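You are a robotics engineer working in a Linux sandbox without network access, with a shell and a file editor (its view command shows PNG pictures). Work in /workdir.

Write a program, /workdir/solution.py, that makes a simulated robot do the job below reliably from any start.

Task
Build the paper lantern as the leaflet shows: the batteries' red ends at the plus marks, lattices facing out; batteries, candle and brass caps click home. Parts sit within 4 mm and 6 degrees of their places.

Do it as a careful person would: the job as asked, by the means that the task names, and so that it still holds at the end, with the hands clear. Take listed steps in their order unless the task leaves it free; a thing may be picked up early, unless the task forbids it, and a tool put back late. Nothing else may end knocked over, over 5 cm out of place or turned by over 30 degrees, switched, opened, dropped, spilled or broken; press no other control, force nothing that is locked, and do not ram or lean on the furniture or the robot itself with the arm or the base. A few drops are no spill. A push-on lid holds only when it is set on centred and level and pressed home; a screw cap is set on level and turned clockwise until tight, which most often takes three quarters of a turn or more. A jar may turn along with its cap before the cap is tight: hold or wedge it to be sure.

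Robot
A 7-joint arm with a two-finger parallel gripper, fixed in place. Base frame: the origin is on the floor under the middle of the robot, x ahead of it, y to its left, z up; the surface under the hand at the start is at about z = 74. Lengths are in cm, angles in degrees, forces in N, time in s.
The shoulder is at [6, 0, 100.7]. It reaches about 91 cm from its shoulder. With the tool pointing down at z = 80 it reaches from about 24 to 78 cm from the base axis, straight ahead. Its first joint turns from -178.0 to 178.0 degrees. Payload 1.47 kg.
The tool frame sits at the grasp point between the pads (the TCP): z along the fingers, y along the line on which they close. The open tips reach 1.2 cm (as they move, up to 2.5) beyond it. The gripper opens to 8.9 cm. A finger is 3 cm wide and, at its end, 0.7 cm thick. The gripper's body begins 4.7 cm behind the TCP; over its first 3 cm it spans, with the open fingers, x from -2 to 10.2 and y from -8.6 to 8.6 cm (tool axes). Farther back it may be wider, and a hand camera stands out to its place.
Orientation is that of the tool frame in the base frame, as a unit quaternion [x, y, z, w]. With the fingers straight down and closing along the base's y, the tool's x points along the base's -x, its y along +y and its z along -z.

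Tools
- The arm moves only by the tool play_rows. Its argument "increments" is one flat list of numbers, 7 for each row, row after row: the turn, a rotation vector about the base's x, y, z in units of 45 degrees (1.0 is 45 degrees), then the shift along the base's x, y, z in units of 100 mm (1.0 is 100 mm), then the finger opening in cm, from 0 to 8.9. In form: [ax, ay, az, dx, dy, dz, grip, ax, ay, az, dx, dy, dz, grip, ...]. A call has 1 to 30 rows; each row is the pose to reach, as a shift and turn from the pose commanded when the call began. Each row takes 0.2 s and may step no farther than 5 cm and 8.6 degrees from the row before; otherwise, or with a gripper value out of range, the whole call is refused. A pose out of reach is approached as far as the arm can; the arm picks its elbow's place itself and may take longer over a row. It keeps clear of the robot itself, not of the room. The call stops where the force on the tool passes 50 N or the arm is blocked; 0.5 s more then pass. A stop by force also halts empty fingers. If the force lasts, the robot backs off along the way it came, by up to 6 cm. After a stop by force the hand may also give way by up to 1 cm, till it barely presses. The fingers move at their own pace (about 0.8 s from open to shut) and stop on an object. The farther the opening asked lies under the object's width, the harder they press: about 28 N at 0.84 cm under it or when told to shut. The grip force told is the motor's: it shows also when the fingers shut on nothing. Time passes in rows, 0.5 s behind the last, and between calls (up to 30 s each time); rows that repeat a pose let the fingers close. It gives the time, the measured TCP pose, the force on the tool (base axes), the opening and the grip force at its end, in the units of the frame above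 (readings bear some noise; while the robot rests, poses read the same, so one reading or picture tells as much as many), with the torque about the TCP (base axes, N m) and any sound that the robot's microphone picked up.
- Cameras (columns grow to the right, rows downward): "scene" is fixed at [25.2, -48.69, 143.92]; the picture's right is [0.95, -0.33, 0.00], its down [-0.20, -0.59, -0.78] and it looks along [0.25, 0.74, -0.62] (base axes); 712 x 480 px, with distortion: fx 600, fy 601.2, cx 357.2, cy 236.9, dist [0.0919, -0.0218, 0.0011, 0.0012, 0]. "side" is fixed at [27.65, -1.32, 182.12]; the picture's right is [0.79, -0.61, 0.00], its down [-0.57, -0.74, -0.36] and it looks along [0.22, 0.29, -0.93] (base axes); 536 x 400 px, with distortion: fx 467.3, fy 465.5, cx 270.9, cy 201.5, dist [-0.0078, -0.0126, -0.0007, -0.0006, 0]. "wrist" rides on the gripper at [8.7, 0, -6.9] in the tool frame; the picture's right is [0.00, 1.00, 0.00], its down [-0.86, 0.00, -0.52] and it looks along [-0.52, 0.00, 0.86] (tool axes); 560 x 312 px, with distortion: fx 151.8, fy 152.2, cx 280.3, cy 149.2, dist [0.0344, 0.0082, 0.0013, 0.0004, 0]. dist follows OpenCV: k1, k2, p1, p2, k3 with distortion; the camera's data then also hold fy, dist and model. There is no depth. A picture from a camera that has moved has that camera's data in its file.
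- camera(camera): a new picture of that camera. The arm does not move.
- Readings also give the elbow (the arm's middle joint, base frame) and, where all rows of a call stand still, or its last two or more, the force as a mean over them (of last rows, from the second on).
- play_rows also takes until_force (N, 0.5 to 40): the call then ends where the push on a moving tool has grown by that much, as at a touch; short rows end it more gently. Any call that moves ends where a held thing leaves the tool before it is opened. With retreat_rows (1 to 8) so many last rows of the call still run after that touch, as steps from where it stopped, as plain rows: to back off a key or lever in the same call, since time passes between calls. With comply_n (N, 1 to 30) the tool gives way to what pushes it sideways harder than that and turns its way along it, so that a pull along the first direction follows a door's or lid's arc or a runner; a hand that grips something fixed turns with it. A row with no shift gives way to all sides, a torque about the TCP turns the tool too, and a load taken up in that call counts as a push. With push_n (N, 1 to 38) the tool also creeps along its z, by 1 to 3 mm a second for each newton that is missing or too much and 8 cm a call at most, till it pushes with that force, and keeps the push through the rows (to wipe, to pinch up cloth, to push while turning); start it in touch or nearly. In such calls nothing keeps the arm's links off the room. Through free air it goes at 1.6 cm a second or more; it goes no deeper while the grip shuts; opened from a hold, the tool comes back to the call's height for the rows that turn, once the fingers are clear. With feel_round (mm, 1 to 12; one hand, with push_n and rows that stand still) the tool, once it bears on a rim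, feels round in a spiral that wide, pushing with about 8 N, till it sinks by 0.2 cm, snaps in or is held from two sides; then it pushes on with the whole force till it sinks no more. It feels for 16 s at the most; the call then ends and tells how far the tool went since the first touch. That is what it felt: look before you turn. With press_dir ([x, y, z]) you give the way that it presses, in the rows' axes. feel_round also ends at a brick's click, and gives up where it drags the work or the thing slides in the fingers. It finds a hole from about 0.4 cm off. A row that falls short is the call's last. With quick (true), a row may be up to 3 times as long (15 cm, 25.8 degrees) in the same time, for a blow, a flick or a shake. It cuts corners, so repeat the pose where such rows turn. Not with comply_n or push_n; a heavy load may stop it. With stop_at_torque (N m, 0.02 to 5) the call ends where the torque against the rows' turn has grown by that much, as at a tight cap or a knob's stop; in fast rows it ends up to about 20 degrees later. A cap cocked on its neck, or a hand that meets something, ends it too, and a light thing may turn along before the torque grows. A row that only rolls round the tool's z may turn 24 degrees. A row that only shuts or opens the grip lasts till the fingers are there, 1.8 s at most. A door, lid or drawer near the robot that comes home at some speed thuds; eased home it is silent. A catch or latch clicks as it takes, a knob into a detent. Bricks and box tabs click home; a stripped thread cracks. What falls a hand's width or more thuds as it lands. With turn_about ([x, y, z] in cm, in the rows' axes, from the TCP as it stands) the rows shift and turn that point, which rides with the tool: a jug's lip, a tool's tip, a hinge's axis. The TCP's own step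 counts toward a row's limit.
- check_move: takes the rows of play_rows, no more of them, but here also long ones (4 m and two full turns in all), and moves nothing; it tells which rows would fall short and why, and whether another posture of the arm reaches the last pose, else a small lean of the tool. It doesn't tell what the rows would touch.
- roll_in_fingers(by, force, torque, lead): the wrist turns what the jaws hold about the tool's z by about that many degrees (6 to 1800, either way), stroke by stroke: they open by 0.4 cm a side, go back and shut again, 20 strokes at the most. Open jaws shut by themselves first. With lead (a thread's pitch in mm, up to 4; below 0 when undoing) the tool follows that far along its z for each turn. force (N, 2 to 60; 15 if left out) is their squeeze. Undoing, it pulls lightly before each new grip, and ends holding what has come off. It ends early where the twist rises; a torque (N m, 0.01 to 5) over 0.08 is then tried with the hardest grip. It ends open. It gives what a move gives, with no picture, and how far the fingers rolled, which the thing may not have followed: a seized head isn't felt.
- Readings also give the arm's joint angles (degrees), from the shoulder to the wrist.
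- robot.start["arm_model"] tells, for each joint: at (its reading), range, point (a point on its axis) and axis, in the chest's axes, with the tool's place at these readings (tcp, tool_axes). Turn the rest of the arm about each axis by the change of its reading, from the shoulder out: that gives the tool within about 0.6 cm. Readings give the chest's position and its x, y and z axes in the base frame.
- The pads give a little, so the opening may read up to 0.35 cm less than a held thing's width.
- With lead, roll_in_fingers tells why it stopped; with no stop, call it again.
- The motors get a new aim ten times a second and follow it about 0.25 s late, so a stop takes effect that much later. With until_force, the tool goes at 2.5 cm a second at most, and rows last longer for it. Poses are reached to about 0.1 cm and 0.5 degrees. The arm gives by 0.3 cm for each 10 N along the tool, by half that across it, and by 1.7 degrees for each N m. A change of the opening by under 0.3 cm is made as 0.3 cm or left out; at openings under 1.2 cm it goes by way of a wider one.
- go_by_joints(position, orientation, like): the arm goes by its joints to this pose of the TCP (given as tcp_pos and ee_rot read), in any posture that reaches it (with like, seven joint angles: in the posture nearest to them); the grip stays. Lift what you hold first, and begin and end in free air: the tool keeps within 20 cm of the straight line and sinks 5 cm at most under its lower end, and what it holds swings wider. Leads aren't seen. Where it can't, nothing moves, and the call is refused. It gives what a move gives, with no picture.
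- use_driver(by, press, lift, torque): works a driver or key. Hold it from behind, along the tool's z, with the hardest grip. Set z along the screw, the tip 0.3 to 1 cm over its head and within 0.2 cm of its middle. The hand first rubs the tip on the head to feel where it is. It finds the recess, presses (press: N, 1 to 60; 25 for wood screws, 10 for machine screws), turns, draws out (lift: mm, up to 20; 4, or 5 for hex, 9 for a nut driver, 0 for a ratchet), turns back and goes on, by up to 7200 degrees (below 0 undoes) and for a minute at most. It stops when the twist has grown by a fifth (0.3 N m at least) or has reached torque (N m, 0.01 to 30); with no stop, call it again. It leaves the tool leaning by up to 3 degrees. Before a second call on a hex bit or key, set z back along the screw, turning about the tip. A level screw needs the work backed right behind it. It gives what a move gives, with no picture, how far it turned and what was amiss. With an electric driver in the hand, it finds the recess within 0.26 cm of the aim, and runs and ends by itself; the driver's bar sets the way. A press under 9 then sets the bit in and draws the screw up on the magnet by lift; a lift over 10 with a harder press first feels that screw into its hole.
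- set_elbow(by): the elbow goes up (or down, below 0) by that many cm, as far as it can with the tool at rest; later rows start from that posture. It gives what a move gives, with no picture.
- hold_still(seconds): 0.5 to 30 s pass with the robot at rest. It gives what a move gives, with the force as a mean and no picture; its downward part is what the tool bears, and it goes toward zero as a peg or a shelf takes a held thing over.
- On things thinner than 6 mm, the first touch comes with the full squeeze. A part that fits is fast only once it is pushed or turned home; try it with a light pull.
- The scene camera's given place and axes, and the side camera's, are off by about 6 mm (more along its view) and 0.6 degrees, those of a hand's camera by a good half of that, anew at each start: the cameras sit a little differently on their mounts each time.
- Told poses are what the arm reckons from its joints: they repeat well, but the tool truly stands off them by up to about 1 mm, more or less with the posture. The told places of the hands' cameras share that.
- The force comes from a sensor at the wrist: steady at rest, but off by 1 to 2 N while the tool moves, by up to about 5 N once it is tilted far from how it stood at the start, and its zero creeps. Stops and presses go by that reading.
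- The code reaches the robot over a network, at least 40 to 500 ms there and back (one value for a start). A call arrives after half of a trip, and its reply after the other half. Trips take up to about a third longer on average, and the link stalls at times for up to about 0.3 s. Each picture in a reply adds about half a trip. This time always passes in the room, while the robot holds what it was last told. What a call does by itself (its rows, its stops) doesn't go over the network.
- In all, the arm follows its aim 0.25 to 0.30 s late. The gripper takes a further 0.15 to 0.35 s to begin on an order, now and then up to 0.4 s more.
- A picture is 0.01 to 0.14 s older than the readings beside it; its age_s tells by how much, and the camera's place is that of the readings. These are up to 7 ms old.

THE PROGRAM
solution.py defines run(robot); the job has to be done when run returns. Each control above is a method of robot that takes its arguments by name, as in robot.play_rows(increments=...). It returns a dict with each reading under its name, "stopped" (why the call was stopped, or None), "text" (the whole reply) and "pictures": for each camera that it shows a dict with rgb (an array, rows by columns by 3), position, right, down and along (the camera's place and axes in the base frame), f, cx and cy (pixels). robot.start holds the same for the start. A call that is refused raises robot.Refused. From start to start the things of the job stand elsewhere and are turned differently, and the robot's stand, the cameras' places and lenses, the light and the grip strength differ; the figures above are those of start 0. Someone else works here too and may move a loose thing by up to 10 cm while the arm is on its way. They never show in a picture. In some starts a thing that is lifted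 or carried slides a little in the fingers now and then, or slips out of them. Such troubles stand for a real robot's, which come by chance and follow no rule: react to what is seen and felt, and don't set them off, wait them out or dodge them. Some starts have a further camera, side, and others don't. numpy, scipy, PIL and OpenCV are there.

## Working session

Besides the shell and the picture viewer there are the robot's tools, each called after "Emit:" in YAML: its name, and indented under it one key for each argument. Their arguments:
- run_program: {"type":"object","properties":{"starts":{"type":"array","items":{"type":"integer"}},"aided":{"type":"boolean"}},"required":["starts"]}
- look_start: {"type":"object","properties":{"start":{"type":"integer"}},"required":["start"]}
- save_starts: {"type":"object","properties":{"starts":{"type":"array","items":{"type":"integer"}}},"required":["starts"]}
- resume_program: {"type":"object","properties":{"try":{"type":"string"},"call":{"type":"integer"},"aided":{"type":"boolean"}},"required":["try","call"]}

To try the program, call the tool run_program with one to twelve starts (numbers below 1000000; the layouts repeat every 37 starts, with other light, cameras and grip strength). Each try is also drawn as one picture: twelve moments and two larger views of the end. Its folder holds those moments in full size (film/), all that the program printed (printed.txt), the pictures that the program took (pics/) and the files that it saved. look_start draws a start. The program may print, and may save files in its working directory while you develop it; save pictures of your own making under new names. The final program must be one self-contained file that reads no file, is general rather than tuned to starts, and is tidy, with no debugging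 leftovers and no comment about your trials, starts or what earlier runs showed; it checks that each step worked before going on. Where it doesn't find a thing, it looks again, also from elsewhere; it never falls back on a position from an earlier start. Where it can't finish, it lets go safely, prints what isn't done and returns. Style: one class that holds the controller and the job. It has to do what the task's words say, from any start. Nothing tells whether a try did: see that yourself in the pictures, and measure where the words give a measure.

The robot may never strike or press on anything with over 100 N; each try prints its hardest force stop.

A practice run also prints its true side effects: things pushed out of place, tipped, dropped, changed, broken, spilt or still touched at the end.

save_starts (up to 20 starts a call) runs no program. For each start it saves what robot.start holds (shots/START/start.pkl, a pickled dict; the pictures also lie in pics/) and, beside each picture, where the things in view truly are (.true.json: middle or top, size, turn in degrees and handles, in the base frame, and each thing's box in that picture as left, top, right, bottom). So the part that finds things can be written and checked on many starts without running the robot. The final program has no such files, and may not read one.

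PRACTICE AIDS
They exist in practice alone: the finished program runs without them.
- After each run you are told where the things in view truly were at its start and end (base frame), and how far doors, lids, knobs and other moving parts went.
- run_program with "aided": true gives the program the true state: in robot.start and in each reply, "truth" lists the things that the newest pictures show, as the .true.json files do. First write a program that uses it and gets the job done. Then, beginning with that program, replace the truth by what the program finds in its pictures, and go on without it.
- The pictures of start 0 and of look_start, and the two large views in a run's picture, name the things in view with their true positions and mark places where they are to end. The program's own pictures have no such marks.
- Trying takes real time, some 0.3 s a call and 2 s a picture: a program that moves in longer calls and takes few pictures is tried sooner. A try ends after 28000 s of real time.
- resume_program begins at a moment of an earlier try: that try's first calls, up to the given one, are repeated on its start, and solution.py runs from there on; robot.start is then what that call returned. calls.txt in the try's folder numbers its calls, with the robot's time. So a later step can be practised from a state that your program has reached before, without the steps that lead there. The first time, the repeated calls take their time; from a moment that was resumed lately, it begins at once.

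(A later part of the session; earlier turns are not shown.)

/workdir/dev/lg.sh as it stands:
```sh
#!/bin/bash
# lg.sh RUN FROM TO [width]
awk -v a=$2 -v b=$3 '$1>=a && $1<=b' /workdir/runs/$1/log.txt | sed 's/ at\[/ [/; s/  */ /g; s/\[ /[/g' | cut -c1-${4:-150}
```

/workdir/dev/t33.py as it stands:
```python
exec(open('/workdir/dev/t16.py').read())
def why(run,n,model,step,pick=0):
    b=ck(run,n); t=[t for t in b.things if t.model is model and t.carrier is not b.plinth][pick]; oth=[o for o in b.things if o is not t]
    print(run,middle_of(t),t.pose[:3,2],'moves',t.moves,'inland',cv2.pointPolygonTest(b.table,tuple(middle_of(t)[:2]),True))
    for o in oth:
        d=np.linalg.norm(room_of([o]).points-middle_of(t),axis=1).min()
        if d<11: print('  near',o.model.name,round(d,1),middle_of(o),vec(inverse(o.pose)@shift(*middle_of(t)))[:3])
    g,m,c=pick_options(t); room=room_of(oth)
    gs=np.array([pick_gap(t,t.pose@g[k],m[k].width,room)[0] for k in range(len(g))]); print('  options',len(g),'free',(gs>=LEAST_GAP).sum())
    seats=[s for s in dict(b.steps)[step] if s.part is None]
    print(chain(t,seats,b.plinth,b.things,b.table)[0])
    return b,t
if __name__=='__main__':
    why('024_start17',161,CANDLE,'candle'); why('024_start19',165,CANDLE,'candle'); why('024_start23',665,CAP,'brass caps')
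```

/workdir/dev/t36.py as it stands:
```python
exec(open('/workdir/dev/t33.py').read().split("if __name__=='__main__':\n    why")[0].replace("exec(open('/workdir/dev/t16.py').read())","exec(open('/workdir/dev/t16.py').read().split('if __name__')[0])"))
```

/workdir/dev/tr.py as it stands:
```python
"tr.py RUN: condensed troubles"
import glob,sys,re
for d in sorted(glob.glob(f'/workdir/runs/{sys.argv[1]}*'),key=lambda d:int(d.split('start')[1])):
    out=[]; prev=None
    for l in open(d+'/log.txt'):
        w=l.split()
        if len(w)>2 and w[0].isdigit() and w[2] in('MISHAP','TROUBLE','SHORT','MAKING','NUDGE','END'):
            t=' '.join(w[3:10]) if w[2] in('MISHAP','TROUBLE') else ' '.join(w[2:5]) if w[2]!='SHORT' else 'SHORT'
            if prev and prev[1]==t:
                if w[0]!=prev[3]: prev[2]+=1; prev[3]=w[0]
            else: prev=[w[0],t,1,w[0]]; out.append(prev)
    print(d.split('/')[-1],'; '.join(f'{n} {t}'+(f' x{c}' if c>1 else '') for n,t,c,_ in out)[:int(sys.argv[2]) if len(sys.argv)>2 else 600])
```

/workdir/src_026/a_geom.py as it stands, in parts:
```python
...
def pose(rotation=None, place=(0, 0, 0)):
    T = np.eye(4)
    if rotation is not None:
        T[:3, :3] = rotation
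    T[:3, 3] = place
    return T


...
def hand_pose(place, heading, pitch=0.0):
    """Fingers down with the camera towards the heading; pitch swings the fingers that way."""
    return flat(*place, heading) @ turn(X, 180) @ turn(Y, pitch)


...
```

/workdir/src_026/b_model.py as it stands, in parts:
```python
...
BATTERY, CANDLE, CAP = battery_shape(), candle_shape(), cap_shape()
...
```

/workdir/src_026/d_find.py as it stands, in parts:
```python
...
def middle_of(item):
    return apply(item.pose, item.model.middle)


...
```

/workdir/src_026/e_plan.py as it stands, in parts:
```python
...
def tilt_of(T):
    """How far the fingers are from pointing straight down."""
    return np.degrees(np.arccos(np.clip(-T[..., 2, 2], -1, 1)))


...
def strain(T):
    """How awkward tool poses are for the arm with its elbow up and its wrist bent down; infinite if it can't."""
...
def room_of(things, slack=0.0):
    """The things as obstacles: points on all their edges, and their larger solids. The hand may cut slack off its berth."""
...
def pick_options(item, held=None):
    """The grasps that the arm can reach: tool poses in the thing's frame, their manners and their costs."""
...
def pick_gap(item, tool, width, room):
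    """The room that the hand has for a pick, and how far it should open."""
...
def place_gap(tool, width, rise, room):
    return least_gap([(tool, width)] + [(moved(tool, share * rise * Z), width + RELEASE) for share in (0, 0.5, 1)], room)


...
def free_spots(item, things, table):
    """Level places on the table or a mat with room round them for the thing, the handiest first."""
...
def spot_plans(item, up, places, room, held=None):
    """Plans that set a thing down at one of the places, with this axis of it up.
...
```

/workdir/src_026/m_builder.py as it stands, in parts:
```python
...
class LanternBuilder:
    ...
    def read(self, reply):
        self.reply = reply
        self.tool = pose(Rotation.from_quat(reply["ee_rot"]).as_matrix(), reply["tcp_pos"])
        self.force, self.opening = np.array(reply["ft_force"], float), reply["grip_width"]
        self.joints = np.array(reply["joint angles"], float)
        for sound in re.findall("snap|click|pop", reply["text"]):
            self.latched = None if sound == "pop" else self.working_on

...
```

Emit:
run_program:
  starts: [40,41,42,43,44,45,46,47,48,49,33,19]
  aided: true

```text
start 40: the program ran to its end; ended at 987 s after 520 calls; force stops 0; side effects: none; picture: runs/026_start40/film.png
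truly, at the start (base frame, cm): lantern plinth middle [53.0, 27.7, 76.0], turned 44.0 degrees; grooved post middle [72.6, 16.9, 83.0], turned -51.0 degrees; grooved post middle [76.6, 11.8, 83.0], turned -51.0 degrees; grooved post middle [80.7, 6.8, 83.0], turned -51.0 degrees; grooved post middle [84.8, 1.7, 83.0], turned -51.0 degrees; cream lattice panel middle [22.6, 57.8, 80.7], turned -49.0 degrees; red lattice panel middle [32.0, 46.9, 80.7], turned -49.0 degrees; cream lattice panel middle [27.9, 62.3, 80.7], turned -49.0 degrees; red lattice panel middle [37.3, 51.4, 80.7], turned -49.0 degrees; top rail middle [60.0, -4.8, 75.1], turned 130.0 degrees; top rail middle [63.3, 3.9, 75.4], turned -51.0 degrees; top rail middle [67.2, 7.1, 75.4], turned -51.0 degrees; top rail middle [71.1, 10.2, 75.4], turned -51.0 degrees; lantern roof middle [27.7, 32.3, 77.0], turned -26.0 degrees; lantern battery middle [72.2, -6.2, 75.9], turned 123.0 degrees; lantern battery middle [54.6, 9.8, 75.3], turned -48.0 degrees
truly, at the end (base frame, cm): lantern plinth middle [53.0, 27.7, 76.0], turned 44.0 degrees; grooved post middle [52.9, 19.2, 83.1], turned 44.0 degrees; grooved post middle [44.5, 27.8, 83.0], turned -46.0 degrees; grooved post middle [53.2, 36.2, 83.0], turned -136.0 degrees; grooved post middle [61.5, 27.6, 83.1], turned 134.0 degrees; cream lattice panel middle [57.2, 23.5, 82.7], turned 44.0 degrees; red lattice panel middle [48.7, 23.5, 82.7], turned -46.0 degrees; cream lattice panel middle [48.9, 32.0, 82.7], turned -136.0 degrees; red lattice panel middle [57.3, 31.9, 82.7], turned 134.0 degrees; top rail middle [48.8, 32.0, 89.4], turned -136.0 degrees; top rail middle [57.2, 23.4, 89.4], turned 44.0 degrees; top rail middle [48.7, 23.5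, 89.4], turned -46.0 degrees; top rail middle [57.3, 31.9, 89.4], turned -46.0 degrees; lantern roof middle [53.0, 27.7, 91.7], turned -46.0 degrees; lantern battery middle [55.4, 25.3, 78.0], turned 44.0 degrees; lantern battery middle [50.7, 30.2, 77.9], turned 44.0 degrees
The lantern is built.
520 987s END cpu 64

start 41: the program ran to its end; ended at 1010 s after 542 calls; force stops 0; side effects: none; picture: runs/026_start41/film.png
truly, at the start (base frame, cm): lantern plinth middle [46.2, -14.2, 76.0], turned 92.0 degrees; grooved post middle [54.5, -31.3, 83.0], turned -93.0 degrees; grooved post middle [54.3, -37.8, 83.0], turned -93.0 degrees; grooved post middle [54.0, -44.3, 83.0], turned -93.0 degrees; grooved post middle [53.7, -50.8, 83.0], turned -93.0 degrees; cream lattice panel middle [46.2, 29.2, 80.7], turned -93.0 degrees; red lattice panel middle [45.4, 14.8, 80.7], turned -93.0 degrees; cream lattice panel middle [53.2, 28.8, 80.7], turned -93.0 degrees; red lattice panel middle [52.4, 14.4, 80.7], turned -93.0 degrees; top rail middle [34.0, -34.7, 75.4], turned -93.0 degrees; top rail middle [39.0, -34.9, 75.4], turned -93.0 degrees; top rail middle [44.0, -35.2, 75.4], turned -93.0 degrees; top rail middle [49.0, -35.4, 75.4], turned -93.0 degrees; lantern roof middle [34.9, 10.4, 77.1], turned -161.0 degrees; lantern battery middle [30.0, -52.1, 75.3], turned 9.0 degrees; lantern battery middle [40.0, -55.3, 75.3], turned -87.0 degrees
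truly, at the end (base frame, cm): lantern plinth middle [46.2, -14.2, 76.0], turned 92.0 degrees; grooved post middle [40.4, -20.4, 83.1], turned 3.0 degrees; grooved post middle [40.0, -8.4, 83.1], turned -88.0 degrees; grooved post middle [52.4, -20.0, 83.1], turned 92.0 degrees; grooved post middle [52.0, -8.0, 83.1], turned -178.0 degrees; cream lattice panel middle [40.2, -14.5, 82.7], turned -87.0 degrees; red lattice panel middle [46.4, -20.2, 82.7], turned 2.0 degrees; cream lattice panel middle [52.2, -14.0, 82.7], turned 92.0 degrees; red lattice panel middle [46.0, -8.2, 82.7], turned -178.0 degrees; top rail middle [40.2, -14.4, 89.4], turned -88.0 degrees; top rail middle [52.2, -14.0, 89.4], turned -88.0 degrees; top rail middle [46.0, -8.2, 89.4], turned 2.0 degrees; top rail middle [46.4, -20.2, 89.4], turned 2.0 degrees; lantern roof middle [46.2, -14.2, 91.7], turned -178.0 degrees; lantern battery middle [49.6, -14.2, 77.9], turned 92.0 degrees; lantern battery middle [42.8, -14.4, 77.9], turned 92.0 degrees
The lantern is built.
542 1010s END cpu 74

start 42: the program ran to its end; ended at 1011 s after 543 calls; force stops 0; side effects: none; picture: runs/026_start42/film.png
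truly, at the start (base frame, cm): lantern plinth middle [43.8, -13.7, 76.0], turned 93.0 degrees; grooved post middle [51.4, -30.9, 83.0], turned -91.0 degrees; grooved post middle [51.3, -37.4, 83.0], turned -91.0 degrees; grooved post middle [51.1, -43.9, 83.0], turned -91.0 degrees; grooved post middle [51.0, -50.4, 83.0], turned -91.0 degrees; cream lattice panel middle [47.1, 21.5, 80.7], turned -92.0 degrees; red lattice panel middle [46.6, 7.1, 80.7], turned -92.0 degrees; cream lattice panel middle [54.1, 21.3, 80.7], turned -92.0 degrees; red lattice panel middle [53.5, 6.9, 80.7], turned -92.0 degrees; top rail middle [29.7, -34.8, 75.4], turned -95.0 degrees; top rail middle [35.9, -34.9, 75.4], turned -91.0 degrees; top rail middle [40.9, -35.0, 75.4], turned -91.0 degrees; top rail middle [45.9, -35.1, 75.4], turned -91.0 degrees; lantern roof middle [33.7, 7.5, 77.1], turned -178.0 degrees; lantern battery middle [28.0, -59.5, 74.7], turned -89.0 degrees; lantern battery middle [29.4, -46.4, 75.5], turned 176.0 degrees
truly, at the end (base frame, cm): lantern plinth middle [43.8, -13.7, 76.0], turned 93.0 degrees; grooved post middle [38.1, -19.9, 83.1], turned 2.0 degrees; grooved post middle [37.6, -7.9, 83.1], turned -88.0 degrees; grooved post middle [50.1, -19.4, 83.1], turned 93.0 degrees; grooved post middle [49.6, -7.4, 83.1], turned -177.0 degrees; cream lattice panel middle [37.8, -13.9, 82.7], turned -87.0 degrees; red lattice panel middle [44.2, -19.6, 82.7], turned 3.0 degrees; cream lattice panel middle [49.8, -13.4, 82.7], turned 93.0 degrees; red lattice panel middle [43.6, -7.6, 82.7], turned -178.0 degrees; top rail middle [37.8, -14.0, 89.4], turned -88.0 degrees; top rail middle [49.9, -13.4, 89.4], turned -87.0 degrees; top rail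 middle [43.6, -7.7, 89.4], turned 3.0 degrees; top rail middle [44.1, -19.7, 89.4], turned 3.0 degrees; lantern roof middle [43.7, -13.7, 91.7], turned -178.0 degrees; lantern battery middle [40.4, -13.8, 77.9], turned 93.0 degrees; lantern battery middle [47.2, -13.6, 78.0], turned 93.0 degrees
The lantern is built.
543 1011s END cpu 65

start 43: the program ran to its end; ended at 1527 s after 705 calls; force stops 0; side effects: none; picture: runs/026_start43/film.png
truly, at the start (base frame, cm): lantern plinth middle [38.1, -2.4, 76.0], turned -33.0 degrees; grooved post middle [49.6, -26.7, 83.0], turned -95.0 degrees; grooved post middle [49.0, -33.2, 83.0], turned -95.0 degrees; grooved post middle [48.4, -39.6, 83.0], turned -95.0 degrees; grooved post middle [47.7, -46.1, 83.0], turned -95.0 degrees; cream lattice panel middle [42.4, 32.6, 80.7], turned -92.0 degrees; red lattice panel middle [41.8, 18.2, 80.7], turned -92.0 degrees; cream lattice panel middle [49.4, 32.3, 80.7], turned -92.0 degrees; red lattice panel middle [48.8, 17.9, 80.7], turned -92.0 degrees; top rail middle [23.2, -21.0, 74.6], turned -84.0 degrees; top rail middle [33.9, -29.5, 75.4], turned -95.0 degrees; top rail middle [38.8, -30.0, 75.4], turned -95.0 degrees; top rail middle [43.8, -30.5, 75.4], turned -95.0 degrees; lantern roof middle [27.9, 20.2, 77.1], turned -90.0 degrees; lantern battery middle [31.0, -48.1, 75.5], turned -43.0 degrees; lantern battery middle [29.4, -38.0, 75.5], turned 80.0 degrees
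truly, at the end (base frame, cm): lantern plinth middle [38.1, -2.4, 76.0], turned -33.0 degrees; grooved post middle [29.8, -4.1, 83.0], turned -33.0 degrees; grooved post middle [40.0, -10.7, 83.0], turned 57.0 degrees; grooved post middle [46.4, -0.6, 83.0], turned 147.0 degrees; grooved post middle [36.3, 5.9, 83.0], turned -123.0 degrees; cream lattice panel middle [34.9, -7.3, 82.7], turned -33.0 degrees; red lattice panel middle [43.2, -5.6, 82.7], turned 57.0 degrees; cream lattice panel middle [41.3, 2.7, 82.7], turned 148.0 degrees; red lattice panel middle [33.1, 0.9, 82.7], turned -123.0 degrees; top rail middle [35.0, -7.4, 89.4], turned -33.0 degrees; top rail middle [33.9, -29.5, 75.4], turned -95.0 degrees; top rail middle [38.8, -30.0, 75.4], turned -95.0 degrees; top rail middle [40.0, 49.8, 82.4], turned -30.0 degrees; lantern roof middle [27.8, 20.2, 77.1], turned -90.0 degrees; lantern battery middle [40.1, 0.4, 78.0], turned -33.0 degrees; lantern battery middle [36.4, -5.3, 78.0], turned -33.0 degrees
405 891s TROUBLE a rail could not be made out
462 1021s TROUBLE a rail could not be made out
488 1075s TROUBLE a rail could not be made out
512 1121s TROUBLE a rail could not be made out
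536 1172s TROUBLE a rail could not be made out
595 1300s TROUBLE a rail could not be made out
Stopped: a rail could not be made out
Not done: lower rails, upper rails, brass caps, roof

start 44: the program ran to its end; ended at 1130 s after 542 calls; force stops 0; side effects: none; picture: runs/026_start44/film.png
truly, at the start (base frame, cm): lantern plinth middle [42.8, 41.5, 76.0], turned -43.0 degrees; grooved post middle [59.0, 29.9, 83.0], turned -53.0 degrees; grooved post middle [62.9, 24.7, 83.0], turned -53.0 degrees; grooved post middle [66.8, 19.5, 83.0], turned -53.0 degrees; grooved post middle [70.7, 14.3, 83.0], turned -53.0 degrees; cream lattice panel middle [9.4, 68.2, 80.7], turned -38.0 degrees; red lattice panel middle [20.8, 59.4, 80.7], turned -38.0 degrees; cream lattice panel middle [13.7, 73.8, 80.7], turned -38.0 degrees; red lattice panel middle [25.1, 64.9, 80.7], turned -38.0 degrees; top rail middle [40.1, 20.1, 75.4], turned -40.0 degrees; top rail middle [49.3, 17.2, 75.4], turned -53.0 degrees; top rail middle [53.3, 20.2, 75.4], turned -53.0 degrees; top rail middle [57.3, 23.2, 75.4], turned -53.0 degrees; lantern roof middle [20.1, 46.9, 77.1], turned 147.0 degrees; lantern battery middle [57.2, 3.7, 75.9], turned -140.0 degrees; lantern battery middle [68.4, 1.9, 74.7], turned -110.0 degrees
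truly, at the end (base frame, cm): lantern plinth middle [42.8, 41.5, 76.0], turned -43.0 degrees; grooved post middle [43.1, 33.0, 83.0], turned 47.0 degrees; grooved post middle [42.6, 50.0, 83.0], turned -133.0 degrees; grooved post middle [51.3, 41.8, 83.0], turned 136.0 degrees; grooved post middle [34.4, 41.2, 83.0], turned -43.0 degrees; cream lattice panel middle [38.8, 37.1, 82.7], turned -44.0 degrees; red lattice panel middle [47.3, 37.4, 82.7], turned 47.0 degrees; cream lattice panel middle [46.9, 45.9, 82.7], turned 136.0 degrees; red lattice panel middle [38.4, 45.7, 82.7], turned -133.0 degrees; top rail middle [38.7, 37.1, 89.4], turned 137.0 degrees; top rail middle [46.9, 45.9, 89.4], turned 137.0 degrees; top rail middle [47.2, 37.4, 89.4], turned 47.0 degrees; top rail middle [38.5, 45.6, 89.4], turned 47.0 degrees; lantern roof middle [42.8, 41.6, 91.7], turned 137.0 degrees; lantern battery middle [45.2, 44.0, 77.9], turned -43.0 degrees; lantern battery middle [40.5, 39.0, 77.9], turned -43.0 degrees
The lantern is built.
542 1129s END cpu 67

start 45: the program ran to its end; ended at 1111 s after 504 calls; force stops 0; side effects: none; picture: runs/026_start45/film.png
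truly, at the start (base frame, cm): lantern plinth middle [40.7, -11.5, 76.0], turned 102.0 degrees; grooved post middle [47.9, -28.2, 83.0], turned -87.0 degrees; grooved post middle [48.3, -34.7, 83.0], turned -87.0 degrees; grooved post middle [48.6, -41.2, 83.0], turned -87.0 degrees; grooved post middle [48.9, -47.6, 83.0], turned -87.0 degrees; cream lattice panel middle [40.3, 29.4, 80.7], turned -87.0 degrees; red lattice panel middle [41.0, 15.1, 80.7], turned -87.0 degrees; cream lattice panel middle [47.3, 29.8, 80.7], turned -87.0 degrees; red lattice panel middle [48.0, 15.4, 80.7], turned -87.0 degrees; top rail middle [27.7, -26.1, 75.4], turned 96.0 degrees; top rail middle [32.8, -33.3, 75.4], turned -87.0 degrees; top rail middle [37.8, -33.0, 75.4], turned -87.0 degrees; top rail middle [42.7, -32.7, 75.4], turned -87.0 degrees; lantern roof middle [32.8, 7.0, 77.1], turned -170.0 degrees; lantern battery middle [41.4, -53.9, 75.2], turned 74.0 degrees; lantern battery middle [24.6, -39.8, 75.2], turned -159.0 degrees
truly, at the end (base frame, cm): lantern plinth middle [40.7, -11.5, 76.0], turned 102.0 degrees; grooved post middle [36.1, -18.6, 83.1], turned 12.0 degrees; grooved post middle [33.6, -6.9, 83.0], turned -78.0 degrees; grooved post middle [47.9, -16.1, 83.0], turned 102.0 degrees; grooved post middle [45.4, -4.4, 83.0], turned -167.0 degrees; cream lattice panel middle [34.9, -12.8, 82.7], turned -78.0 degrees; red lattice panel middle [42.1, -17.3, 82.7], turned 12.0 degrees; cream lattice panel middle [46.6, -10.3, 82.7], turned 102.0 degrees; red lattice panel middle [39.5, -5.6, 82.7], turned -168.0 degrees; top rail middle [34.9, -12.7, 89.4], turned 102.0 degrees; top rail middle [46.6, -10.3, 89.4], turned -78.0 degrees; top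 rail middle [39.5, -5.6, 89.4], turned 12.0 degrees; top rail middle [42.0, -17.4, 89.4], turned 12.0 degrees; lantern roof middle [40.8, -11.6, 91.7], turned -168.0 degrees; lantern battery middle [44.1, -10.9, 78.0], turned 102.0 degrees; lantern battery middle [37.4, -12.3, 78.0], turned 102.0 degrees
The lantern is built.
504 1111s END cpu 66

start 46: the program ran to its end; ended at 1038 s after 573 calls; force stops 0; side effects: none; picture: runs/026_start46/film.png
truly, at the start (base frame, cm): lantern plinth middle [35.4, 23.3, 76.0], turned 129.0 degrees; grooved post middle [62.1, 20.3, 83.0], turned -44.0 degrees; grooved post middle [66.8, 15.8, 83.0], turned -44.0 degrees; grooved post middle [71.5, 11.3, 83.0], turned -44.0 degrees; grooved post middle [76.2, 6.8, 83.0], turned -44.0 degrees; cream lattice panel middle [15.2, 58.0, 80.7], turned -43.0 degrees; red lattice panel middle [25.7, 48.1, 80.7], turned -43.0 degrees; cream lattice panel middle [20.0, 63.1, 80.7], turned -43.0 degrees; red lattice panel middle [30.5, 53.2, 80.7], turned -43.0 degrees; top rail middle [45.9, 5.9, 75.4], turned 152.0 degrees; top rail middle [54.6, 6.2, 75.4], turned -44.0 degrees; top rail middle [58.0, 9.9, 75.4], turned -44.0 degrees; top rail middle [61.5, 13.5, 75.4], turned -44.0 degrees; lantern roof middle [21.1, 37.2, 77.1], turned 138.0 degrees; lantern battery middle [79.9, -5.6, 74.7], turned -147.0 degrees; lantern battery middle [66.0, -3.8, 75.9], turned -44.0 degrees
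truly, at the end (base frame, cm): lantern plinth middle [35.5, 23.4, 76.0], turned 129.0 degrees; grooved post middle [34.6, 15.0, 83.0], turned 39.0 degrees; grooved post middle [36.4, 31.8, 83.0], turned -141.0 degrees; grooved post middle [43.9, 22.5, 83.0], turned 129.0 degrees; grooved post middle [27.0, 24.3, 83.0], turned -51.0 degrees; cream lattice panel middle [30.8, 19.7, 82.7], turned -51.0 degrees; red lattice panel middle [39.2, 18.8, 82.7], turned 39.0 degrees; cream lattice panel middle [40.1, 27.2, 82.7], turned 128.0 degrees; red lattice panel middle [31.7, 28.1, 82.7], turned -141.0 degrees; top rail middle [30.8, 19.7, 89.4], turned 129.0 degrees; top rail middle [40.1, 27.2, 89.4], turned -51.0 degrees; top rail middle [31.7, 28.1, 89.4], turned 39.0 degrees; top rail middle [39.2, 18.8, 89.4], turned 39.0 degrees; lantern roof middle [35.4, 23.4, 91.7], turned 129.0 degrees; lantern battery middle [32.8, 21.3, 77.9], turned 129.0 degrees; lantern battery middle [38.1, 25.5, 77.9], turned 129.0 degrees
The lantern is built.
573 1038s END cpu 69

start 47: the program ran to its end; ended at 1298 s after 570 calls; force stops 0; side effects: none; picture: runs/026_start47/film.png
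truly, at the start (base frame, cm): lantern plinth middle [47.4, -0.9, 76.0], turned 179.0 degrees; grooved post middle [53.0, -18.8, 83.0], turned -88.0 degrees; grooved post middle [53.2, -25.3, 83.0], turned -88.0 degrees; grooved post middle [53.4, -31.8, 83.0], turned -88.0 degrees; grooved post middle [53.6, -38.3, 83.0], turned -88.0 degrees; cream lattice panel middle [45.7, 37.2, 80.7], turned -80.0 degrees; red lattice panel middle [48.2, 23.0, 80.7], turned -80.0 degrees; cream lattice panel middle [52.6, 38.4, 80.7], turned -80.0 degrees; red lattice panel middle [55.1, 24.3, 80.7], turned -80.0 degrees; top rail middle [32.7, -23.8, 75.4], turned -88.0 degrees; top rail middle [37.5, -25.5, 75.4], turned 84.0 degrees; top rail middle [42.7, -23.5, 75.4], turned -88.0 degrees; top rail middle [47.7, -23.3, 75.4], turned -88.0 degrees; lantern roof middle [36.3, 17.0, 77.1], turned 45.0 degrees; lantern battery middle [48.7, -34.6, 75.5], turned -176.0 degrees; lantern battery middle [36.5, -44.2, 75.3], turned 94.0 degrees
truly, at the end (base frame, cm): lantern plinth middle [47.4, -0.8, 76.0], turned 179.0 degrees; grooved post middle [41.4, -6.7, 83.0], turned -1.0 degrees; grooved post middle [53.6, 5.1, 83.0], turned 179.0 degrees; grooved post middle [53.4, -6.9, 83.1], turned 89.0 degrees; grooved post middle [41.6, 5.3, 83.0], turned -91.0 degrees; cream lattice panel middle [47.4, -6.9, 82.7], turned -1.0 degrees; red lattice panel middle [41.5, -0.7, 82.7], turned -91.0 degrees; cream lattice panel middle [47.5, 5.1, 82.7], turned 179.0 degrees; red lattice panel middle [53.5, -0.9, 82.7], turned 90.0 degrees; top rail middle [47.6, 5.2, 89.4], turned -1.0 degrees; top rail middle [47.4, -6.9, 89.4], turned 179.0 degrees; top rail middle [41.5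, -0.8, 89.4], turned -91.0 degrees; top rail middle [53.5, -0.9, 89.4], turned -91.0 degrees; lantern roof middle [47.4, -0.8, 91.7], turned -1.0 degrees; lantern battery middle [47.5, -4.2, 77.9], turned 179.0 degrees; lantern battery middle [47.6, 2.6, 77.9], turned 179.0 degrees
270 638s MISHAP a cream panel stuck on its way down
The lantern is built.
570 1298s END cpu 75

start 48: the program ran to its end; ended at 1184 s after 584 calls; force stops 0; side effects: none; picture: runs/026_start48/film.png
truly, at the start (base frame, cm): lantern plinth middle [50.1, 4.2, 76.0], turned 44.0 degrees; grooved post middle [52.0, -15.0, 83.0], turned -90.0 degrees; grooved post middle [52.0, -21.5, 83.0], turned -90.0 degrees; grooved post middle [52.0, -28.0, 83.0], turned -90.0 degrees; grooved post middle [52.0, -34.5, 83.0], turned -90.0 degrees; cream lattice panel middle [44.1, 44.2, 80.7], turned -89.0 degrees; red lattice panel middle [44.3, 29.8, 80.7], turned -89.0 degrees; cream lattice panel middle [51.1, 44.3, 80.7], turned -89.0 degrees; red lattice panel middle [51.3, 29.9, 80.7], turned -89.0 degrees; top rail middle [28.8, -22.2, 75.2], turned 87.0 degrees; top rail middle [36.6, -19.3, 75.4], turned -90.0 degrees; top rail middle [41.6, -19.3, 75.4], turned -90.0 degrees; top rail middle [46.6, -19.3, 75.4], turned -90.0 degrees; lantern roof middle [34.1, 23.0, 77.1], turned 92.0 degrees; lantern battery middle [31.0, -10.1, 75.5], turned -166.0 degrees; lantern battery middle [37.3, -40.2, 74.7], turned 176.0 degrees
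truly, at the end (base frame, cm): lantern plinth middle [50.1, 4.2, 76.0], turned 44.0 degrees; grooved post middle [50.1, -4.3, 83.0], turned 45.0 degrees; grooved post middle [41.7, 4.3, 83.0], turned -45.0 degrees; grooved post middle [50.2, 12.7, 83.0], turned -136.0 degrees; grooved post middle [58.6, 4.2, 83.0], turned 135.0 degrees; cream lattice panel middle [54.4, 0.0, 82.7], turned 45.0 degrees; red lattice panel middle [45.9, 0.0, 82.7], turned -46.0 degrees; cream lattice panel middle [46.0, 8.6, 82.7], turned -135.0 degrees; red lattice panel middle [54.5, 8.4, 82.7], turned 134.0 degrees; top rail middle [46.0, 8.5, 89.4], turned -136.0 degrees; top rail middle [54.4, 0.0, 89.4], turned 45.0 degrees; top rail middle [45.9, 0.1, 89.4], turned -45.0 degrees; top rail middle [54.5, 8.5, 89.4], turned -46.0 degrees; lantern roof middle [50.2, 4.2, 91.7], turned 45.0 degrees; lantern battery middle [52.5, 1.8, 77.9], turned 44.0 degrees; lantern battery middle [47.8, 6.7, 78.0], turned 44.0 degrees
The lantern is built.
584 1184s END cpu 94

start 49: the program ran to its end; ended at 1075 s after 584 calls; force stops 0; side effects: none; picture: runs/026_start49/film.png
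truly, at the start (base frame, cm): lantern plinth middle [41.6, 38.1, 76.0], turned -157.0 degrees; grooved post middle [60.8, 30.0, 83.0], turned -45.0 degrees; grooved post middle [65.4, 25.4, 83.0], turned -45.0 degrees; grooved post middle [70.0, 20.9, 83.0], turned -45.0 degrees; grooved post middle [74.7, 16.3, 83.0], turned -45.0 degrees; cream lattice panel middle [9.0, 70.0, 80.7], turned -37.0 degrees; red lattice panel middle [20.5, 61.4, 80.7], turned -37.0 degrees; cream lattice panel middle [13.2, 75.6, 80.7], turned -37.0 degrees; red lattice panel middle [24.7, 67.1, 80.7], turned -37.0 degrees; top rail middle [49.5, 12.5, 75.4], turned -45.0 degrees; top rail middle [53.0, 16.0, 75.4], turned -45.0 degrees; top rail middle [56.5, 19.6, 75.4], turned -45.0 degrees; top rail middle [60.1, 23.2, 75.4], turned -45.0 degrees; lantern roof middle [17.4, 47.6, 77.1], turned -135.0 degrees; lantern battery middle [48.9, 4.7, 74.7], turned 141.0 degrees; lantern battery middle [71.6, 7.7, 75.5], turned -123.0 degrees
truly, at the end (base frame, cm): lantern plinth middle [41.6, 38.2, 76.0], turned -157.0 degrees; grooved post middle [38.4, 30.3, 83.1], turned 23.0 degrees; grooved post middle [44.8, 46.1, 83.0], turned -157.0 degrees; grooved post middle [49.5, 35.0, 83.1], turned 113.0 degrees; grooved post middle [33.7, 41.4, 83.1], turned -67.0 degrees; cream lattice panel middle [44.0, 32.7, 82.7], turned 23.0 degrees; red lattice panel middle [47.1, 40.6, 82.7], turned 113.0 degrees; cream lattice panel middle [39.3, 43.7, 82.7], turned -157.0 degrees; red lattice panel middle [36.1, 35.9, 82.7], turned -67.0 degrees; top rail middle [44.0, 32.7, 89.4], turned 23.0 degrees; top rail middle [39.3, 43.7, 89.4], turned 23.0 degrees; top rail middle [36.1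, 35.9, 89.4], turned 113.0 degrees; top rail middle [47.2, 40.6, 89.4], turned 113.0 degrees; lantern roof middle [41.6, 38.3, 91.7], turned -157.0 degrees; lantern battery middle [43.0, 35.1, 77.9], turned -157.0 degrees; lantern battery middle [40.3, 41.3, 77.9], turned -157.0 degrees
242 453s MISHAP a panel met something over its grooves
275 517s MISHAP a cream panel has slid in the fingers
290 539s MISHAP a cream panel has slid in the fingers
The lantern is built.
584 1075s END cpu 69

start 33: the program ran to its end; ended at 1886 s after 1252 calls; force stops 1, the hardest at 50 N; side effects: none; picture: runs/026_start33/film.png
truly, at the start (base frame, cm): lantern plinth middle [39.5, 44.0, 76.0], turned -69.0 degrees; grooved post middle [61.1, 28.0, 83.0], turned -38.0 degrees; grooved post middle [66.2, 24.0, 83.0], turned -38.0 degrees; grooved post middle [71.4, 20.0, 83.0], turned -38.0 degrees; grooved post middle [76.5, 16.0, 83.0], turned -38.0 degrees; cream lattice panel middle [12.4, 67.2, 80.7], turned -45.0 degrees; red lattice panel middle [22.6, 57.0, 80.7], turned -45.0 degrees; cream lattice panel middle [17.4, 72.1, 80.7], turned -45.0 degrees; red lattice panel middle [27.6, 62.0, 80.7], turned -45.0 degrees; top rail middle [52.0, 9.2, 75.4], turned -38.0 degrees; top rail middle [55.1, 13.1, 75.4], turned -38.0 degrees; top rail middle [58.1, 17.1, 75.4], turned -38.0 degrees; top rail middle [61.2, 21.1, 75.4], turned -38.0 degrees; lantern roof middle [18.6, 48.7, 77.1], turned -45.0 degrees; lantern battery middle [63.2, -0.8, 75.7], turned 55.0 degrees; lantern battery middle [85.1, 10.6, 74.7], turned -80.0 degrees
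truly, at the end (base frame, cm): lantern plinth middle [39.5, 44.0, 76.0], turned -69.0 degrees; grooved post middle [36.0, 36.3, 83.0], turned 20.0 degrees; grooved post middle [47.2, 40.5, 83.1], turned 110.0 degrees; grooved post middle [43.0, 51.8, 83.0], turned -160.0 degrees; grooved post middle [31.8, 47.6, 83.0], turned -69.0 degrees; cream lattice panel middle [45.1, 46.1, 82.7], turned 111.0 degrees; red lattice panel middle [41.6, 38.4, 82.7], turned 20.0 degrees; cream lattice panel middle [33.9, 42.0, 82.7], turned -69.0 degrees; red lattice panel middle [37.4, 49.7, 82.7], turned -160.0 degrees; top rail middle [33.9, 41.9, 89.4], turned 110.0 degrees; top rail middle [45.1, 46.1, 89.4], turned 111.0 degrees; top rail middle [41.7, 38.4, 89.4], turned 20.0 degrees; top rail middle [37.4, 49.6, 89.4], turned 21.0 degrees; lantern roof middle [39.5, 44.0, 91.7], turned -70.0 degrees; lantern battery middle [36.3, 42.9, 77.9], turned -69.0 degrees; lantern battery middle [42.7, 45.3, 77.9], turned -69.0 degrees
93 172s MAKING ROOM battery
274 485s MISHAP a post slipped out of the fingers
274 485s TROUBLE a post slipped out of the fingers
399 730s MISHAP a cream panel has slid in the fingers
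653 1168s MISHAP a cap did not go into its seat
708 1228s MISHAP a cap did not go into its seat
The lantern is built.

start 19: the program ran to its end; ended at 446 s after 235 calls; force stops 0; side effects: none; picture: runs/026_start19/film.png
truly, at the start (base frame, cm): lantern plinth middle [36.9, 36.2, 76.0], turned -138.0 degrees; grooved post middle [58.6, 32.4, 83.0], turned -40.0 degrees; grooved post middle [63.6, 28.2, 83.0], turned -40.0 degrees; grooved post middle [68.6, 24.1, 83.0], turned -40.0 degrees; grooved post middle [73.6, 19.9, 83.0], turned -40.0 degrees; cream lattice panel middle [12.4, 67.2, 80.7], turned -45.0 degrees; red lattice panel middle [22.6, 57.0, 80.7], turned -45.0 degrees; cream lattice panel middle [17.4, 72.1, 80.7], turned -45.0 degrees; red lattice panel middle [27.6, 62.0, 80.7], turned -45.0 degrees; top rail middle [43.7, 14.0, 75.1], turned 135.0 degrees; top rail middle [52.1, 17.8, 75.4], turned -40.0 degrees; top rail middle [55.3, 21.7, 75.4], turned -40.0 degrees; top rail middle [58.5, 25.5, 75.4], turned -40.0 degrees; lantern roof middle [15.4, 46.1, 77.1], turned -104.0 degrees; lantern battery middle [61.0, 1.5, 75.5], turned -78.0 degrees; lantern battery middle [64.2, 8.6, 75.9], turned -40.0 degrees
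truly, at the end (base frame, cm): lantern plinth middle [36.9, 36.2, 76.0], turned -138.0 degrees; grooved post middle [58.6, 32.4, 83.0], turned -40.0 degrees; grooved post middle [63.6, 28.2, 83.0], turned -40.0 degrees; grooved post middle [68.6, 24.1, 83.0], turned -40.0 degrees; grooved post middle [73.6, 19.9, 83.0], turned -40.0 degrees; cream lattice panel middle [12.4, 67.2, 80.7], turned -45.0 degrees; red lattice panel middle [22.6, 57.0, 80.7], turned -45.0 degrees; cream lattice panel middle [17.4, 72.1, 80.7], turned -45.0 degrees; red lattice panel middle [27.6, 62.0, 80.7], turned -45.0 degrees; top rail middle [43.7, 14.0, 75.1], turned 135.0 degrees; top rail middle [52.1, 17.8, 75.4], turned -40.0 degrees; top rail middle [55.3, 21.7, 75.4], turned -40.0 degrees; top rail middle [58.5, 25.5, 75.4], turned -40.0 degrees; lantern roof middle [15.4, 46.1, 77.1], turned -104.0 degrees; lantern battery middle [34.7, 38.8, 77.9], turned -138.0 degrees; lantern battery middle [39.3, 33.8, 77.9], turned -138.0 degrees
214 399s TROUBLE there is no way to take a candle
218 407s TROUBLE there is no way to take a candle
222 415s TROUBLE there is no way to take a candle
226 423s TROUBLE there is no way to take a candle
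230 431s TROUBLE there is no way to take a candle
234 439s TROUBLE there is no way to take a candle
Stopped: the candle are not all in place
Not done: candle, posts, cream panels, red panels, lower rails, upper rails, brass caps, roof
```

```bash
cd /workdir; python dev/tr.py 026 700 | grep -E "start(33|43|19|47|49)"; dev/lg.sh 026_start43 335 410 200 | grep -v -E "probe|lowered|corner" | head -40
```

```text
026_start19 214 there is no way to take a x6; 235 END cpu 73
026_start33 93 MAKING ROOM battery; 274 a post slipped out of the fingers; 399 a cream panel has slid in the; 653 a cap did not go into its x9; 1252 END cpu 125
026_start43 405 a rail could not be made out x6; 659 a rail was not found again; 700 a rail could not be made out; 701 END cpu 173
026_start47 270 a cream panel stuck on its way; 570 END cpu 75
026_start49 242 a panel met something over its grooves; 275 a cream panel has slid in the x2; 584 END cpu 69
335 752s hold #116 rail s0.71 c0.63 n331 [39.98 49.99 85.41] err[-0.12 0.19 -0.09] yaw18 t90 [0.01 0.02 0.08] | alt 0.71 n331 [0.01 0.03 0.09] 2.0
340 763s --- lower rails cpu 55
343 771s resync 0.14 0.4
345 772s locate #117 rail s0.70 c0.40 n726 [39.98 49.93 82.4 ] err[-0.02 0.13 0. ] yaw-9 t90 new 0.73 alone 0.76 0.4 up 0.00 [-0.02 -0.07 0. ]
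350 785s resync 0.13 0.4
390 853s found #118 rail s0.50 c0.95 n983 [19.2 -58.14 74.36] err[-14.7 -28.64 -1.04] yaw5 t0
395 865s locate #119 rail s0.43 c0.76 n1042 [17.77 -57.47 75.78] err[-16.13 -27.97 0.38] yaw7 t0 new 0.58 alone 0.59 5.0 up -0.85 [-1.42 0.67 1.42]
400 881s found #120 rail s0.60 c0.97 n446 [20.26 35.11 75.16] err[-19.74 -14.69 -7.24] yaw31 t90
405 891s locate #121 rail s0.41 c0.64 n1001 [19. 35.12 73.29] err[-21. -14.68 -9.11] yaw30 t90 new 0.46 alone 0.50 7.7 up 0.52 [-1.25 0.01 -1.88]
405 891s TROUBLE a rail could not be made out
405 891s --- lower rails cpu 75
```

```bash
cd /workdir && dev/lg.sh 026_start19 110 220 200 | grep -v -E "probe|lowered|corner|---" | head -50
```

```text
113 234s plinth #41 plinth s0.69 c0.95 n1133 [36.94 36.15 75.98] err[0.04 -0.05 -0.02] yaw0 t0 1 [0.01 0.04 0.01] 0.1 [0.01 0.01 0.11]
113 234s check #42 battery s0.76 c0.91 n116 [39.18 33.62 78.13] err[-0.02 -0.08 -0.17] yaw0 t1 0.06 [-0.04 -0.02 0.03] [0.76 0.74 0.65 0.71 0.54 0.51]
119 242s pressed True -0.04 [-1. -0.1 7.7] 0.0
124 251s locate #43 candle s0.57 c0.98 n455 [79.21 2.31 75.5 ] new 0.79 alone 0.81 0.1 up 0.00 [-0.1 -0.1 -0. ]
124 251s plan candle None cost 1.8 open 3.7 gap 0.60 tilt 15/0 [-1.76 0.45 2.6 119.73 -14.9 119.73]
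126 257s locate #44 candle s0.60 c0.92 n687 [79.34 2.44 75.51] new 0.68 alone 0.70 0.0 up 0.00 [0.13 0.14 0.01]
131 265s hold #45 candle s0.66 c0.52 n228 [79.28 2.34 79.14] [-0.1 0.01 1.96] | alt 0.67 n226 [-0.09 0. 2.19] 2.95
133 268s hold #46 candle s0.69 c0.54 n225 [70.03 -4.01 78.59] [-0.03 0.02 0.01] | alt 0.71 n223 [-0.11 0.09 -0.34] 2.95
142 282s locate #47 candle s0.79 c0.95 n408 [70.11 -3.6 75.48] new 0.83 alone 0.82 0.1 up -0.00 [0.11 0.4 -0.02]
142 282s plan candle None cost 0.5 open 4.8 gap 0.50 tilt 0/0 [-1.42 0.36 2.6 119.73 -14.9 119.73]
144 287s locate #48 candle s0.74 c0.96 n632 [70.12 -3.61 75.47] new 0.64 alone 0.73 0.1 up -0.00 [0.01 -0.01 -0.01]
149 296s hold #49 candle s0.72 c0.54 n217 [70.01 -3.61 79.11] [-0.1 0.01 1.62] | alt 0.72 n215 [-0.1 0.01 1.76] 2.92
151 298s hold #50 candle s0.73 c0.54 n210 [69.99 -4.05 78.57] [-0.02 0.01 0.25] | alt 0.73 n210 [-0.03 0.02 0.21] 2.92
160 312s locate #51 candle s0.78 c0.95 n406 [70.14 -3.99 75.48] new 0.87 alone 0.85 0.1 up -0.00 [0.14 0.01 -0.02]
160 312s plan candle None cost 0.5 open 4.8 gap 0.50 tilt 0/0 [-1.42 0.36 2.6 119.73 -14.9 119.73]
162 317s locate #52 candle s0.70 c0.95 n630 [70.15 -3.99 75.48] new 0.56 alone 0.72 0.4 up 0.00 [0.01 -0.01 0. ]
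167 326s hold #53 candle s0.75 c0.54 n215 [70.13 -4.02 79.13] [-0.04 0.02 1.5 ] | alt 0.75 n217 [-0.08 0.06 1.48] 2.92
169 327s hold #54 candle s0.73 c0.54 n215 [70.01 -4.02 78.54] [-0.01 0.01 0.24] | alt 0.73 n215 [-0.03 0.03 0.17] 2.92
178 341s locate #55 candle s0.79 c0.94 n409 [70.14 -4.03 75.5 ] new 0.86 alone 0.85 0.1 up -0.00 [0.14 -0.03 -0. ]
178 341s plan candle None cost 0.5 open 4.8 gap 0.50 tilt 0/0 [-1.42 0.36 2.6 119.73 -14.9 119.73]
180 345s locate #56 candle s0.75 c0.95 n633 [70.15 -4.04 75.48] new 0.65 alone 0.65 0.5 up -0.00 [0.01 -0.01 -0.01]
185 354s hold #57 candle s0.74 c0.54 n218 [70.05 -4.01 79.14] [-0.08 0.02 1.57] | alt 0.74 n218 [-0.09 0.03 1.7 ] 2.92
187 356s hold #58 candle s0.73 c0.54 n215 [70.07 -4.04 78.55] [-0.02 0.01 0.13] | alt 0.73 n210 [-0.06 0.05 -0.07] 2.92
196 370s locate #59 candle s0.80 c0.94 n407 [70.16 -3.98 75.49] new 0.86 alone 0.85 0.1 up -0.00 [0.16 0.02 -0.01]
196 370s plan candle None cost 0.5 open 4.8 gap 0.50 tilt 0/0 [-1.42 0.36 2.6 119.73 -14.9 119.73]
198 374s locate #60 candle s0.73 c0.96 n630 [70.17 -4. 75.47] new 0.61 alone 0.66 0.6 up -0.00 [0.01 -0.02 -0.02]
203 383s hold #61 candle s0.69 c0.55 n215 [70.07 -4.01 79.11] [-0.09 0.01 1.84] | alt 0.70 n218 [-0.09 0.01 1.95] 2.92
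205 385s hold #62 candle s0.69 c0.55 n211 [70.05 -4.07 78.56] [-0.03 0.02 0.14] | alt 0.69 n210 [-0.07 0.06 -0.1 ] 2.92
214 399s locate #63 candle s0.76 c0.94 n407 [70.14 -4.04 75.5 ] new 0.82 alone 0.82 0.1 up 0.00 [0.14 -0.04 -0. ]
214 399s TROUBLE there is no way to take a candle
218 407s locate #64 candle s0.73 c0.95 n400 [70.11 -4.04 75.5 ] new 0.69 alone 0.73 0.3 up -0.00 [-0.03 -0. 0.01]
218 407s TROUBLE there is no way to take a candle
```

```bash
cd /workdir && dev/lg.sh 026_start43 0 335 210 | grep -E "rail" | head -20; cat > /tmp/a.py <<'EOF'
exec(open('/workdir/dev/t36.py').read())
import glob
print(sorted(int(f.split('_')[-1][:-4]) for f in glob.glob('/workdir/runs/026_start19/ck_*')))
b,t=why('026_start19',214,CANDLE,'candle')
print(b.table.reshape(-1,2).round(0).tolist())
print(free_spots(t,b.things,b.table))
for o in b.things: print(o.model.name,middle_of(o).round(0),end='; ')
EOF
python /tmp/a.py
```

```text
28 60s found #10 rail s0.77 c1.00 n827 [38.96 -29.88 75.41] err[0.16 0.12 0.01] yaw-0 t180
28 60s found #11 rail s0.66 c0.98 n943 [43.95 -30.33 75.43] err[0.15 0.17 0.03] yaw-0 t180
28 60s found #12 rail s0.63 c1.00 n898 [33.97 -29.42 75.41] err[0.07 0.08 0.01] yaw-0 t0
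28 60s found #13 rail s0.60 c1.00 n816 [23.25 -21.03 74.6 ] err[0.05 -0.03 0. ] yaw0 t0
301 673s --- lower rails cpu 48
305 681s locate #106 rail s0.70 c1.00 n1201 [23.24 -20.94 74.61] err[0.04 0.06 0.01] yaw0 t0 new 0.80 alone 0.80 0.2 up 1.00 [-0.01 0.09 0.01]
305 681s plan rail ('lower rails', 0) cost 1.2 open 3.8 gap 0.60 tilt 1/0 [0. 0. 2.15 0. 180. 0. ]
307 685s locate #107 rail s0.64 c1.00 n1701 [23.25 -20.95 74.62] err[0.05 0.05 0.02] yaw0 t0 new 0.52 alone 0.55 0.4 up 1.00 [0. -0.01 0.01]
312 694s hold #108 rail s0.66 c0.86 n517 [23.3 -20.9 78.3] err[0. -0. 0.] yaw0 t0 [0.02 0.04 -0.49] | alt 0.67 n516 [0.02 0.07 -0.59] 2.0
314 698s hold #109 rail s0.73 c0.99 n516 [34.97 -7.2 94.81] err[0.07 0.1 0.01] yaw1 t1 [-0.01 0.01 0.24] | alt 0.73 n516 [-0.01 0.01 0.24] 2.0
320 713s check #112 rail s0.70 c1.00 n395 [35.06 -7.25 89.45] err[0.06 0.15 0.05] yaw0 t0 0.15 [0.11 0.05 0.05] [0.7 0.61 0.61 0.69 0.66 0.57]
320 713s --- lower rails cpu 50
325 721s locate #113 rail s0.76 c1.00 n1046 [43.9 -30.35 75.41] err[0.1 0.15 0.01] yaw-0 t180 new 0.74 alone 0.74 0.1 up -1.00 [-0.05 -0.02 -0.02]
325 721s plan rail None cost 7.5 open 3.8 gap 0.60 tilt 37/52 [-0.59 0. -2.57 57.86 0. 170.45]
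327 727s locate #114 rail s0.75 c1.00 n1351 [43.91 -30.36 75.41] err[0.11 0.14 0.01] yaw-0 t180 new 0.77 alone 0.79 0.2 up -1.00 [0.01 -0.01 0. ]
332 738s hold #115 rail s0.75 c1.00 n331 [43.9 -30.28 79.11] err[0.1 0.22 0.01] yaw0 t180 [0.02 0.04 -0.14] | alt 0.76 n331 [0.02 0.05 -0.1 ] 2.0
335 752s hold #116 rail s0.71 c0.63 n331 [39.98 49.99 85.41] err[-0.12 0.19 -0.09] yaw18 t90 [0.01 0.02 0.08] | alt 0.71 n331 [0.01 0.03 0.09] 2.0
[25, 45, 63, 92, 120, 138, 156, 174, 192, 210, 214, 218, 222, 226, 230]
026_start19 [70.14 -4.04 75.5 ] [1.   0.01 0.  ] moves 5 inland 10.91747822111372
  near mat of the posts 8.4 [61.87 21.62 75.4 ] [ 22.74 -14.48   0.7 ]
  options 1396 free 1181
cand r64 NONE(4s) at[68.04 -4.05 75.49] z[1.   0.01 0.  ]
[[101.0, 12.0], [91.0, 57.0], [88.0, 61.0], [63.0, 77.0], [43.0, 85.0], [-9.0, 85.0], [-10.0, 84.0], [-10.0, 83.0], [-12.0, 81.0], [-18.0, 75.0], [-20.0, 73.0], [-20.0, 72.0], [-18.0, 70.0], [30.0, 21.0], [68.0, -17.0], [70.0, -19.0], [71.0, -19.0], [98.0, 8.0], [100.0, 10.0], [101.0, 10.0]]
[[ 70.   -4.   74. ]
 [ 48.   48.   74. ]
 [ 44.   52.   74. ]
 [ 70.  -10.   74. ]
 [ 52.   44.   74. ]
 [ 62.   -4.   74. ]
 [  8.   58.   74.8]
 [ 70.    2.   74. ]
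 [ 26.   44.   74. ]
 [ 66.   14.   74.8]]
mat of the posts [62. 22. 75.]; post [59. 32. 82.]; post [64. 28. 82.]; post [69. 24. 82.]; post [74. 20. 82.]; mat of the panels [17. 62. 75.]; cream panel [12. 67. 81.]; cream panel [17. 72. 81.]; red panel [23. 57. 81.]; red panel [28. 62. 81.]; leaflet [66. 65. 87.]; plinth [37. 36. 76.]; roof [15. 46. 77.]; rail [55. 22. 75.]; rail [58. 26. 75.]; rail [52. 18. 75.]; rail [44. 14. 75.]; candle [70. -4. 75.]; battery [35. 39. 78.]; battery [39. 34. 78.]; cap [14. 69. 76.]; cap [10. 73. 76.]; cap [-6. 61. 75.]; cap [ 2. 52. 75.]; 
```

```bash
cd /workdir && cat > /tmp/a.py <<'EOF'
exec(open('/workdir/dev/t36.py').read())
b=ck('026_start19',210); t=[t for t in b.things if t.model is CANDLE][0]; oth=[o for o in b.things if o is not t]; room=room_of(oth)
seats=b.steps[1][1]
g,m,c=pick_options(t); up=-g[:,2,2]; tl=np.degrees(np.arccos(np.clip(up,-1,1)))
for a in np.unique(tl.round()): 
    k=np.flatnonzero(tl.round()==a); print(a,len(k),c[k].min().round(1),tilt_of(t.pose@g[k[0]]).round(),sum(pick_gap(t,t.pose@g[j],m[j].width,room)[0]>=.1 for j in k[:30]),end=' | ')
    if a>75: break
print()
pl=free_spots(t,b.things,b.table)
print(next(spot_plans(t,Z,pl,room),None))
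for tilt in (43,50,58):
  for p in pl:
    T=[hand_pose(p+(0,0,4),h,s*tilt) for h in range(0,360,30) for s in (1,-1)]
    st=strain(np.array(T)); ok=[k for k in range(24) if np.isfinite(st[k])]
    print(tilt,p[:2],len(ok),sum(place_gap(T[k],3,3,room)>=.1 for k in ok),end='; ')
  print()
EOF
python /tmp/a.py; dev/lg.sh 025_start19 110 160 200 | grep -E "plan|locate" | head
```

```text
75.0 12 4.3 21.0 12 | 82.0 2 7.3 31.0 0 | 
None
43 [70. -4.] 8 7; 43 [48. 48.] 10 5; 43 [44. 52.] 8 6; 43 [ 70. -10.] 8 8; 43 [52. 44.] 8 6; 43 [62. -4.] 12 10; 43 [ 8. 58.] 12 7; 43 [70.  2.] 8 5; 43 [26. 44.] 13 5; 43 [66. 14.] 8 4; 
50 [70. -4.] 8 4; 50 [48. 48.] 6 1; 50 [44. 52.] 8 1; 50 [ 70. -10.] 6 3; 50 [52. 44.] 6 2; 50 [62. -4.] 10 5; 50 [ 8. 58.] 12 5; 50 [70.  2.] 8 3; 50 [26. 44.] 13 1; 50 [66. 14.] 8 3; 
58 [70. -4.] 6 2; 58 [48. 48.] 4 0; 58 [44. 52.] 6 0; 58 [ 70. -10.] 4 2; 58 [52. 44.] 4 1; 58 [62. -4.] 8 3; 58 [ 8. 58.] 6 2; 58 [70.  2.] 6 2; 58 [26. 44.] 12 2; 58 [66. 14.] 6 1; 
110 229s locate #40 candle s0.66 c0.93 n656 [79.26 2.4 75.49] new 0.61 alone 0.68 0.6 up -0.00 [0.07 0.09 -0.01]
126 254s locate #43 candle s0.80 c0.93 n410 [64.16 -4.06 75.49] new 0.88 alone 0.89 0.1 up -0.00 [0.16 -0.06 0. ]
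126 254s plan candle None cost 7.1 open 4.8 gap 0.51 tilt 23/58 [-1.47 0.59 2.61 137.76 -26.77 92.05]
128 258s locate #44 candle s0.75 c0.89 n619 [64.16 -4.07 75.49] new 0.65 alone 0.67 0.7 up 0.00 [0. -0. 0.]
144 288s locate #47 candle s0.67 c0.71 n397 [69.98 -4.89 76.1 ] new 0.62 alone 0.64 0.1 up 1.00 [-0.02 -0.89 0. ]
144 288s plan candle ('candle', 0) cost 0.6 open 4.8 gap 0.26 tilt 0/0 [0. 0. 4.07 90. -155.88 -0. ]
146 290s locate #48 candle s0.62 c0.68 n581 [69.99 -4.9 76.1 ] new 0.55 alone 0.58 0.5 up 1.00 [0.01 -0. 0. ]
```

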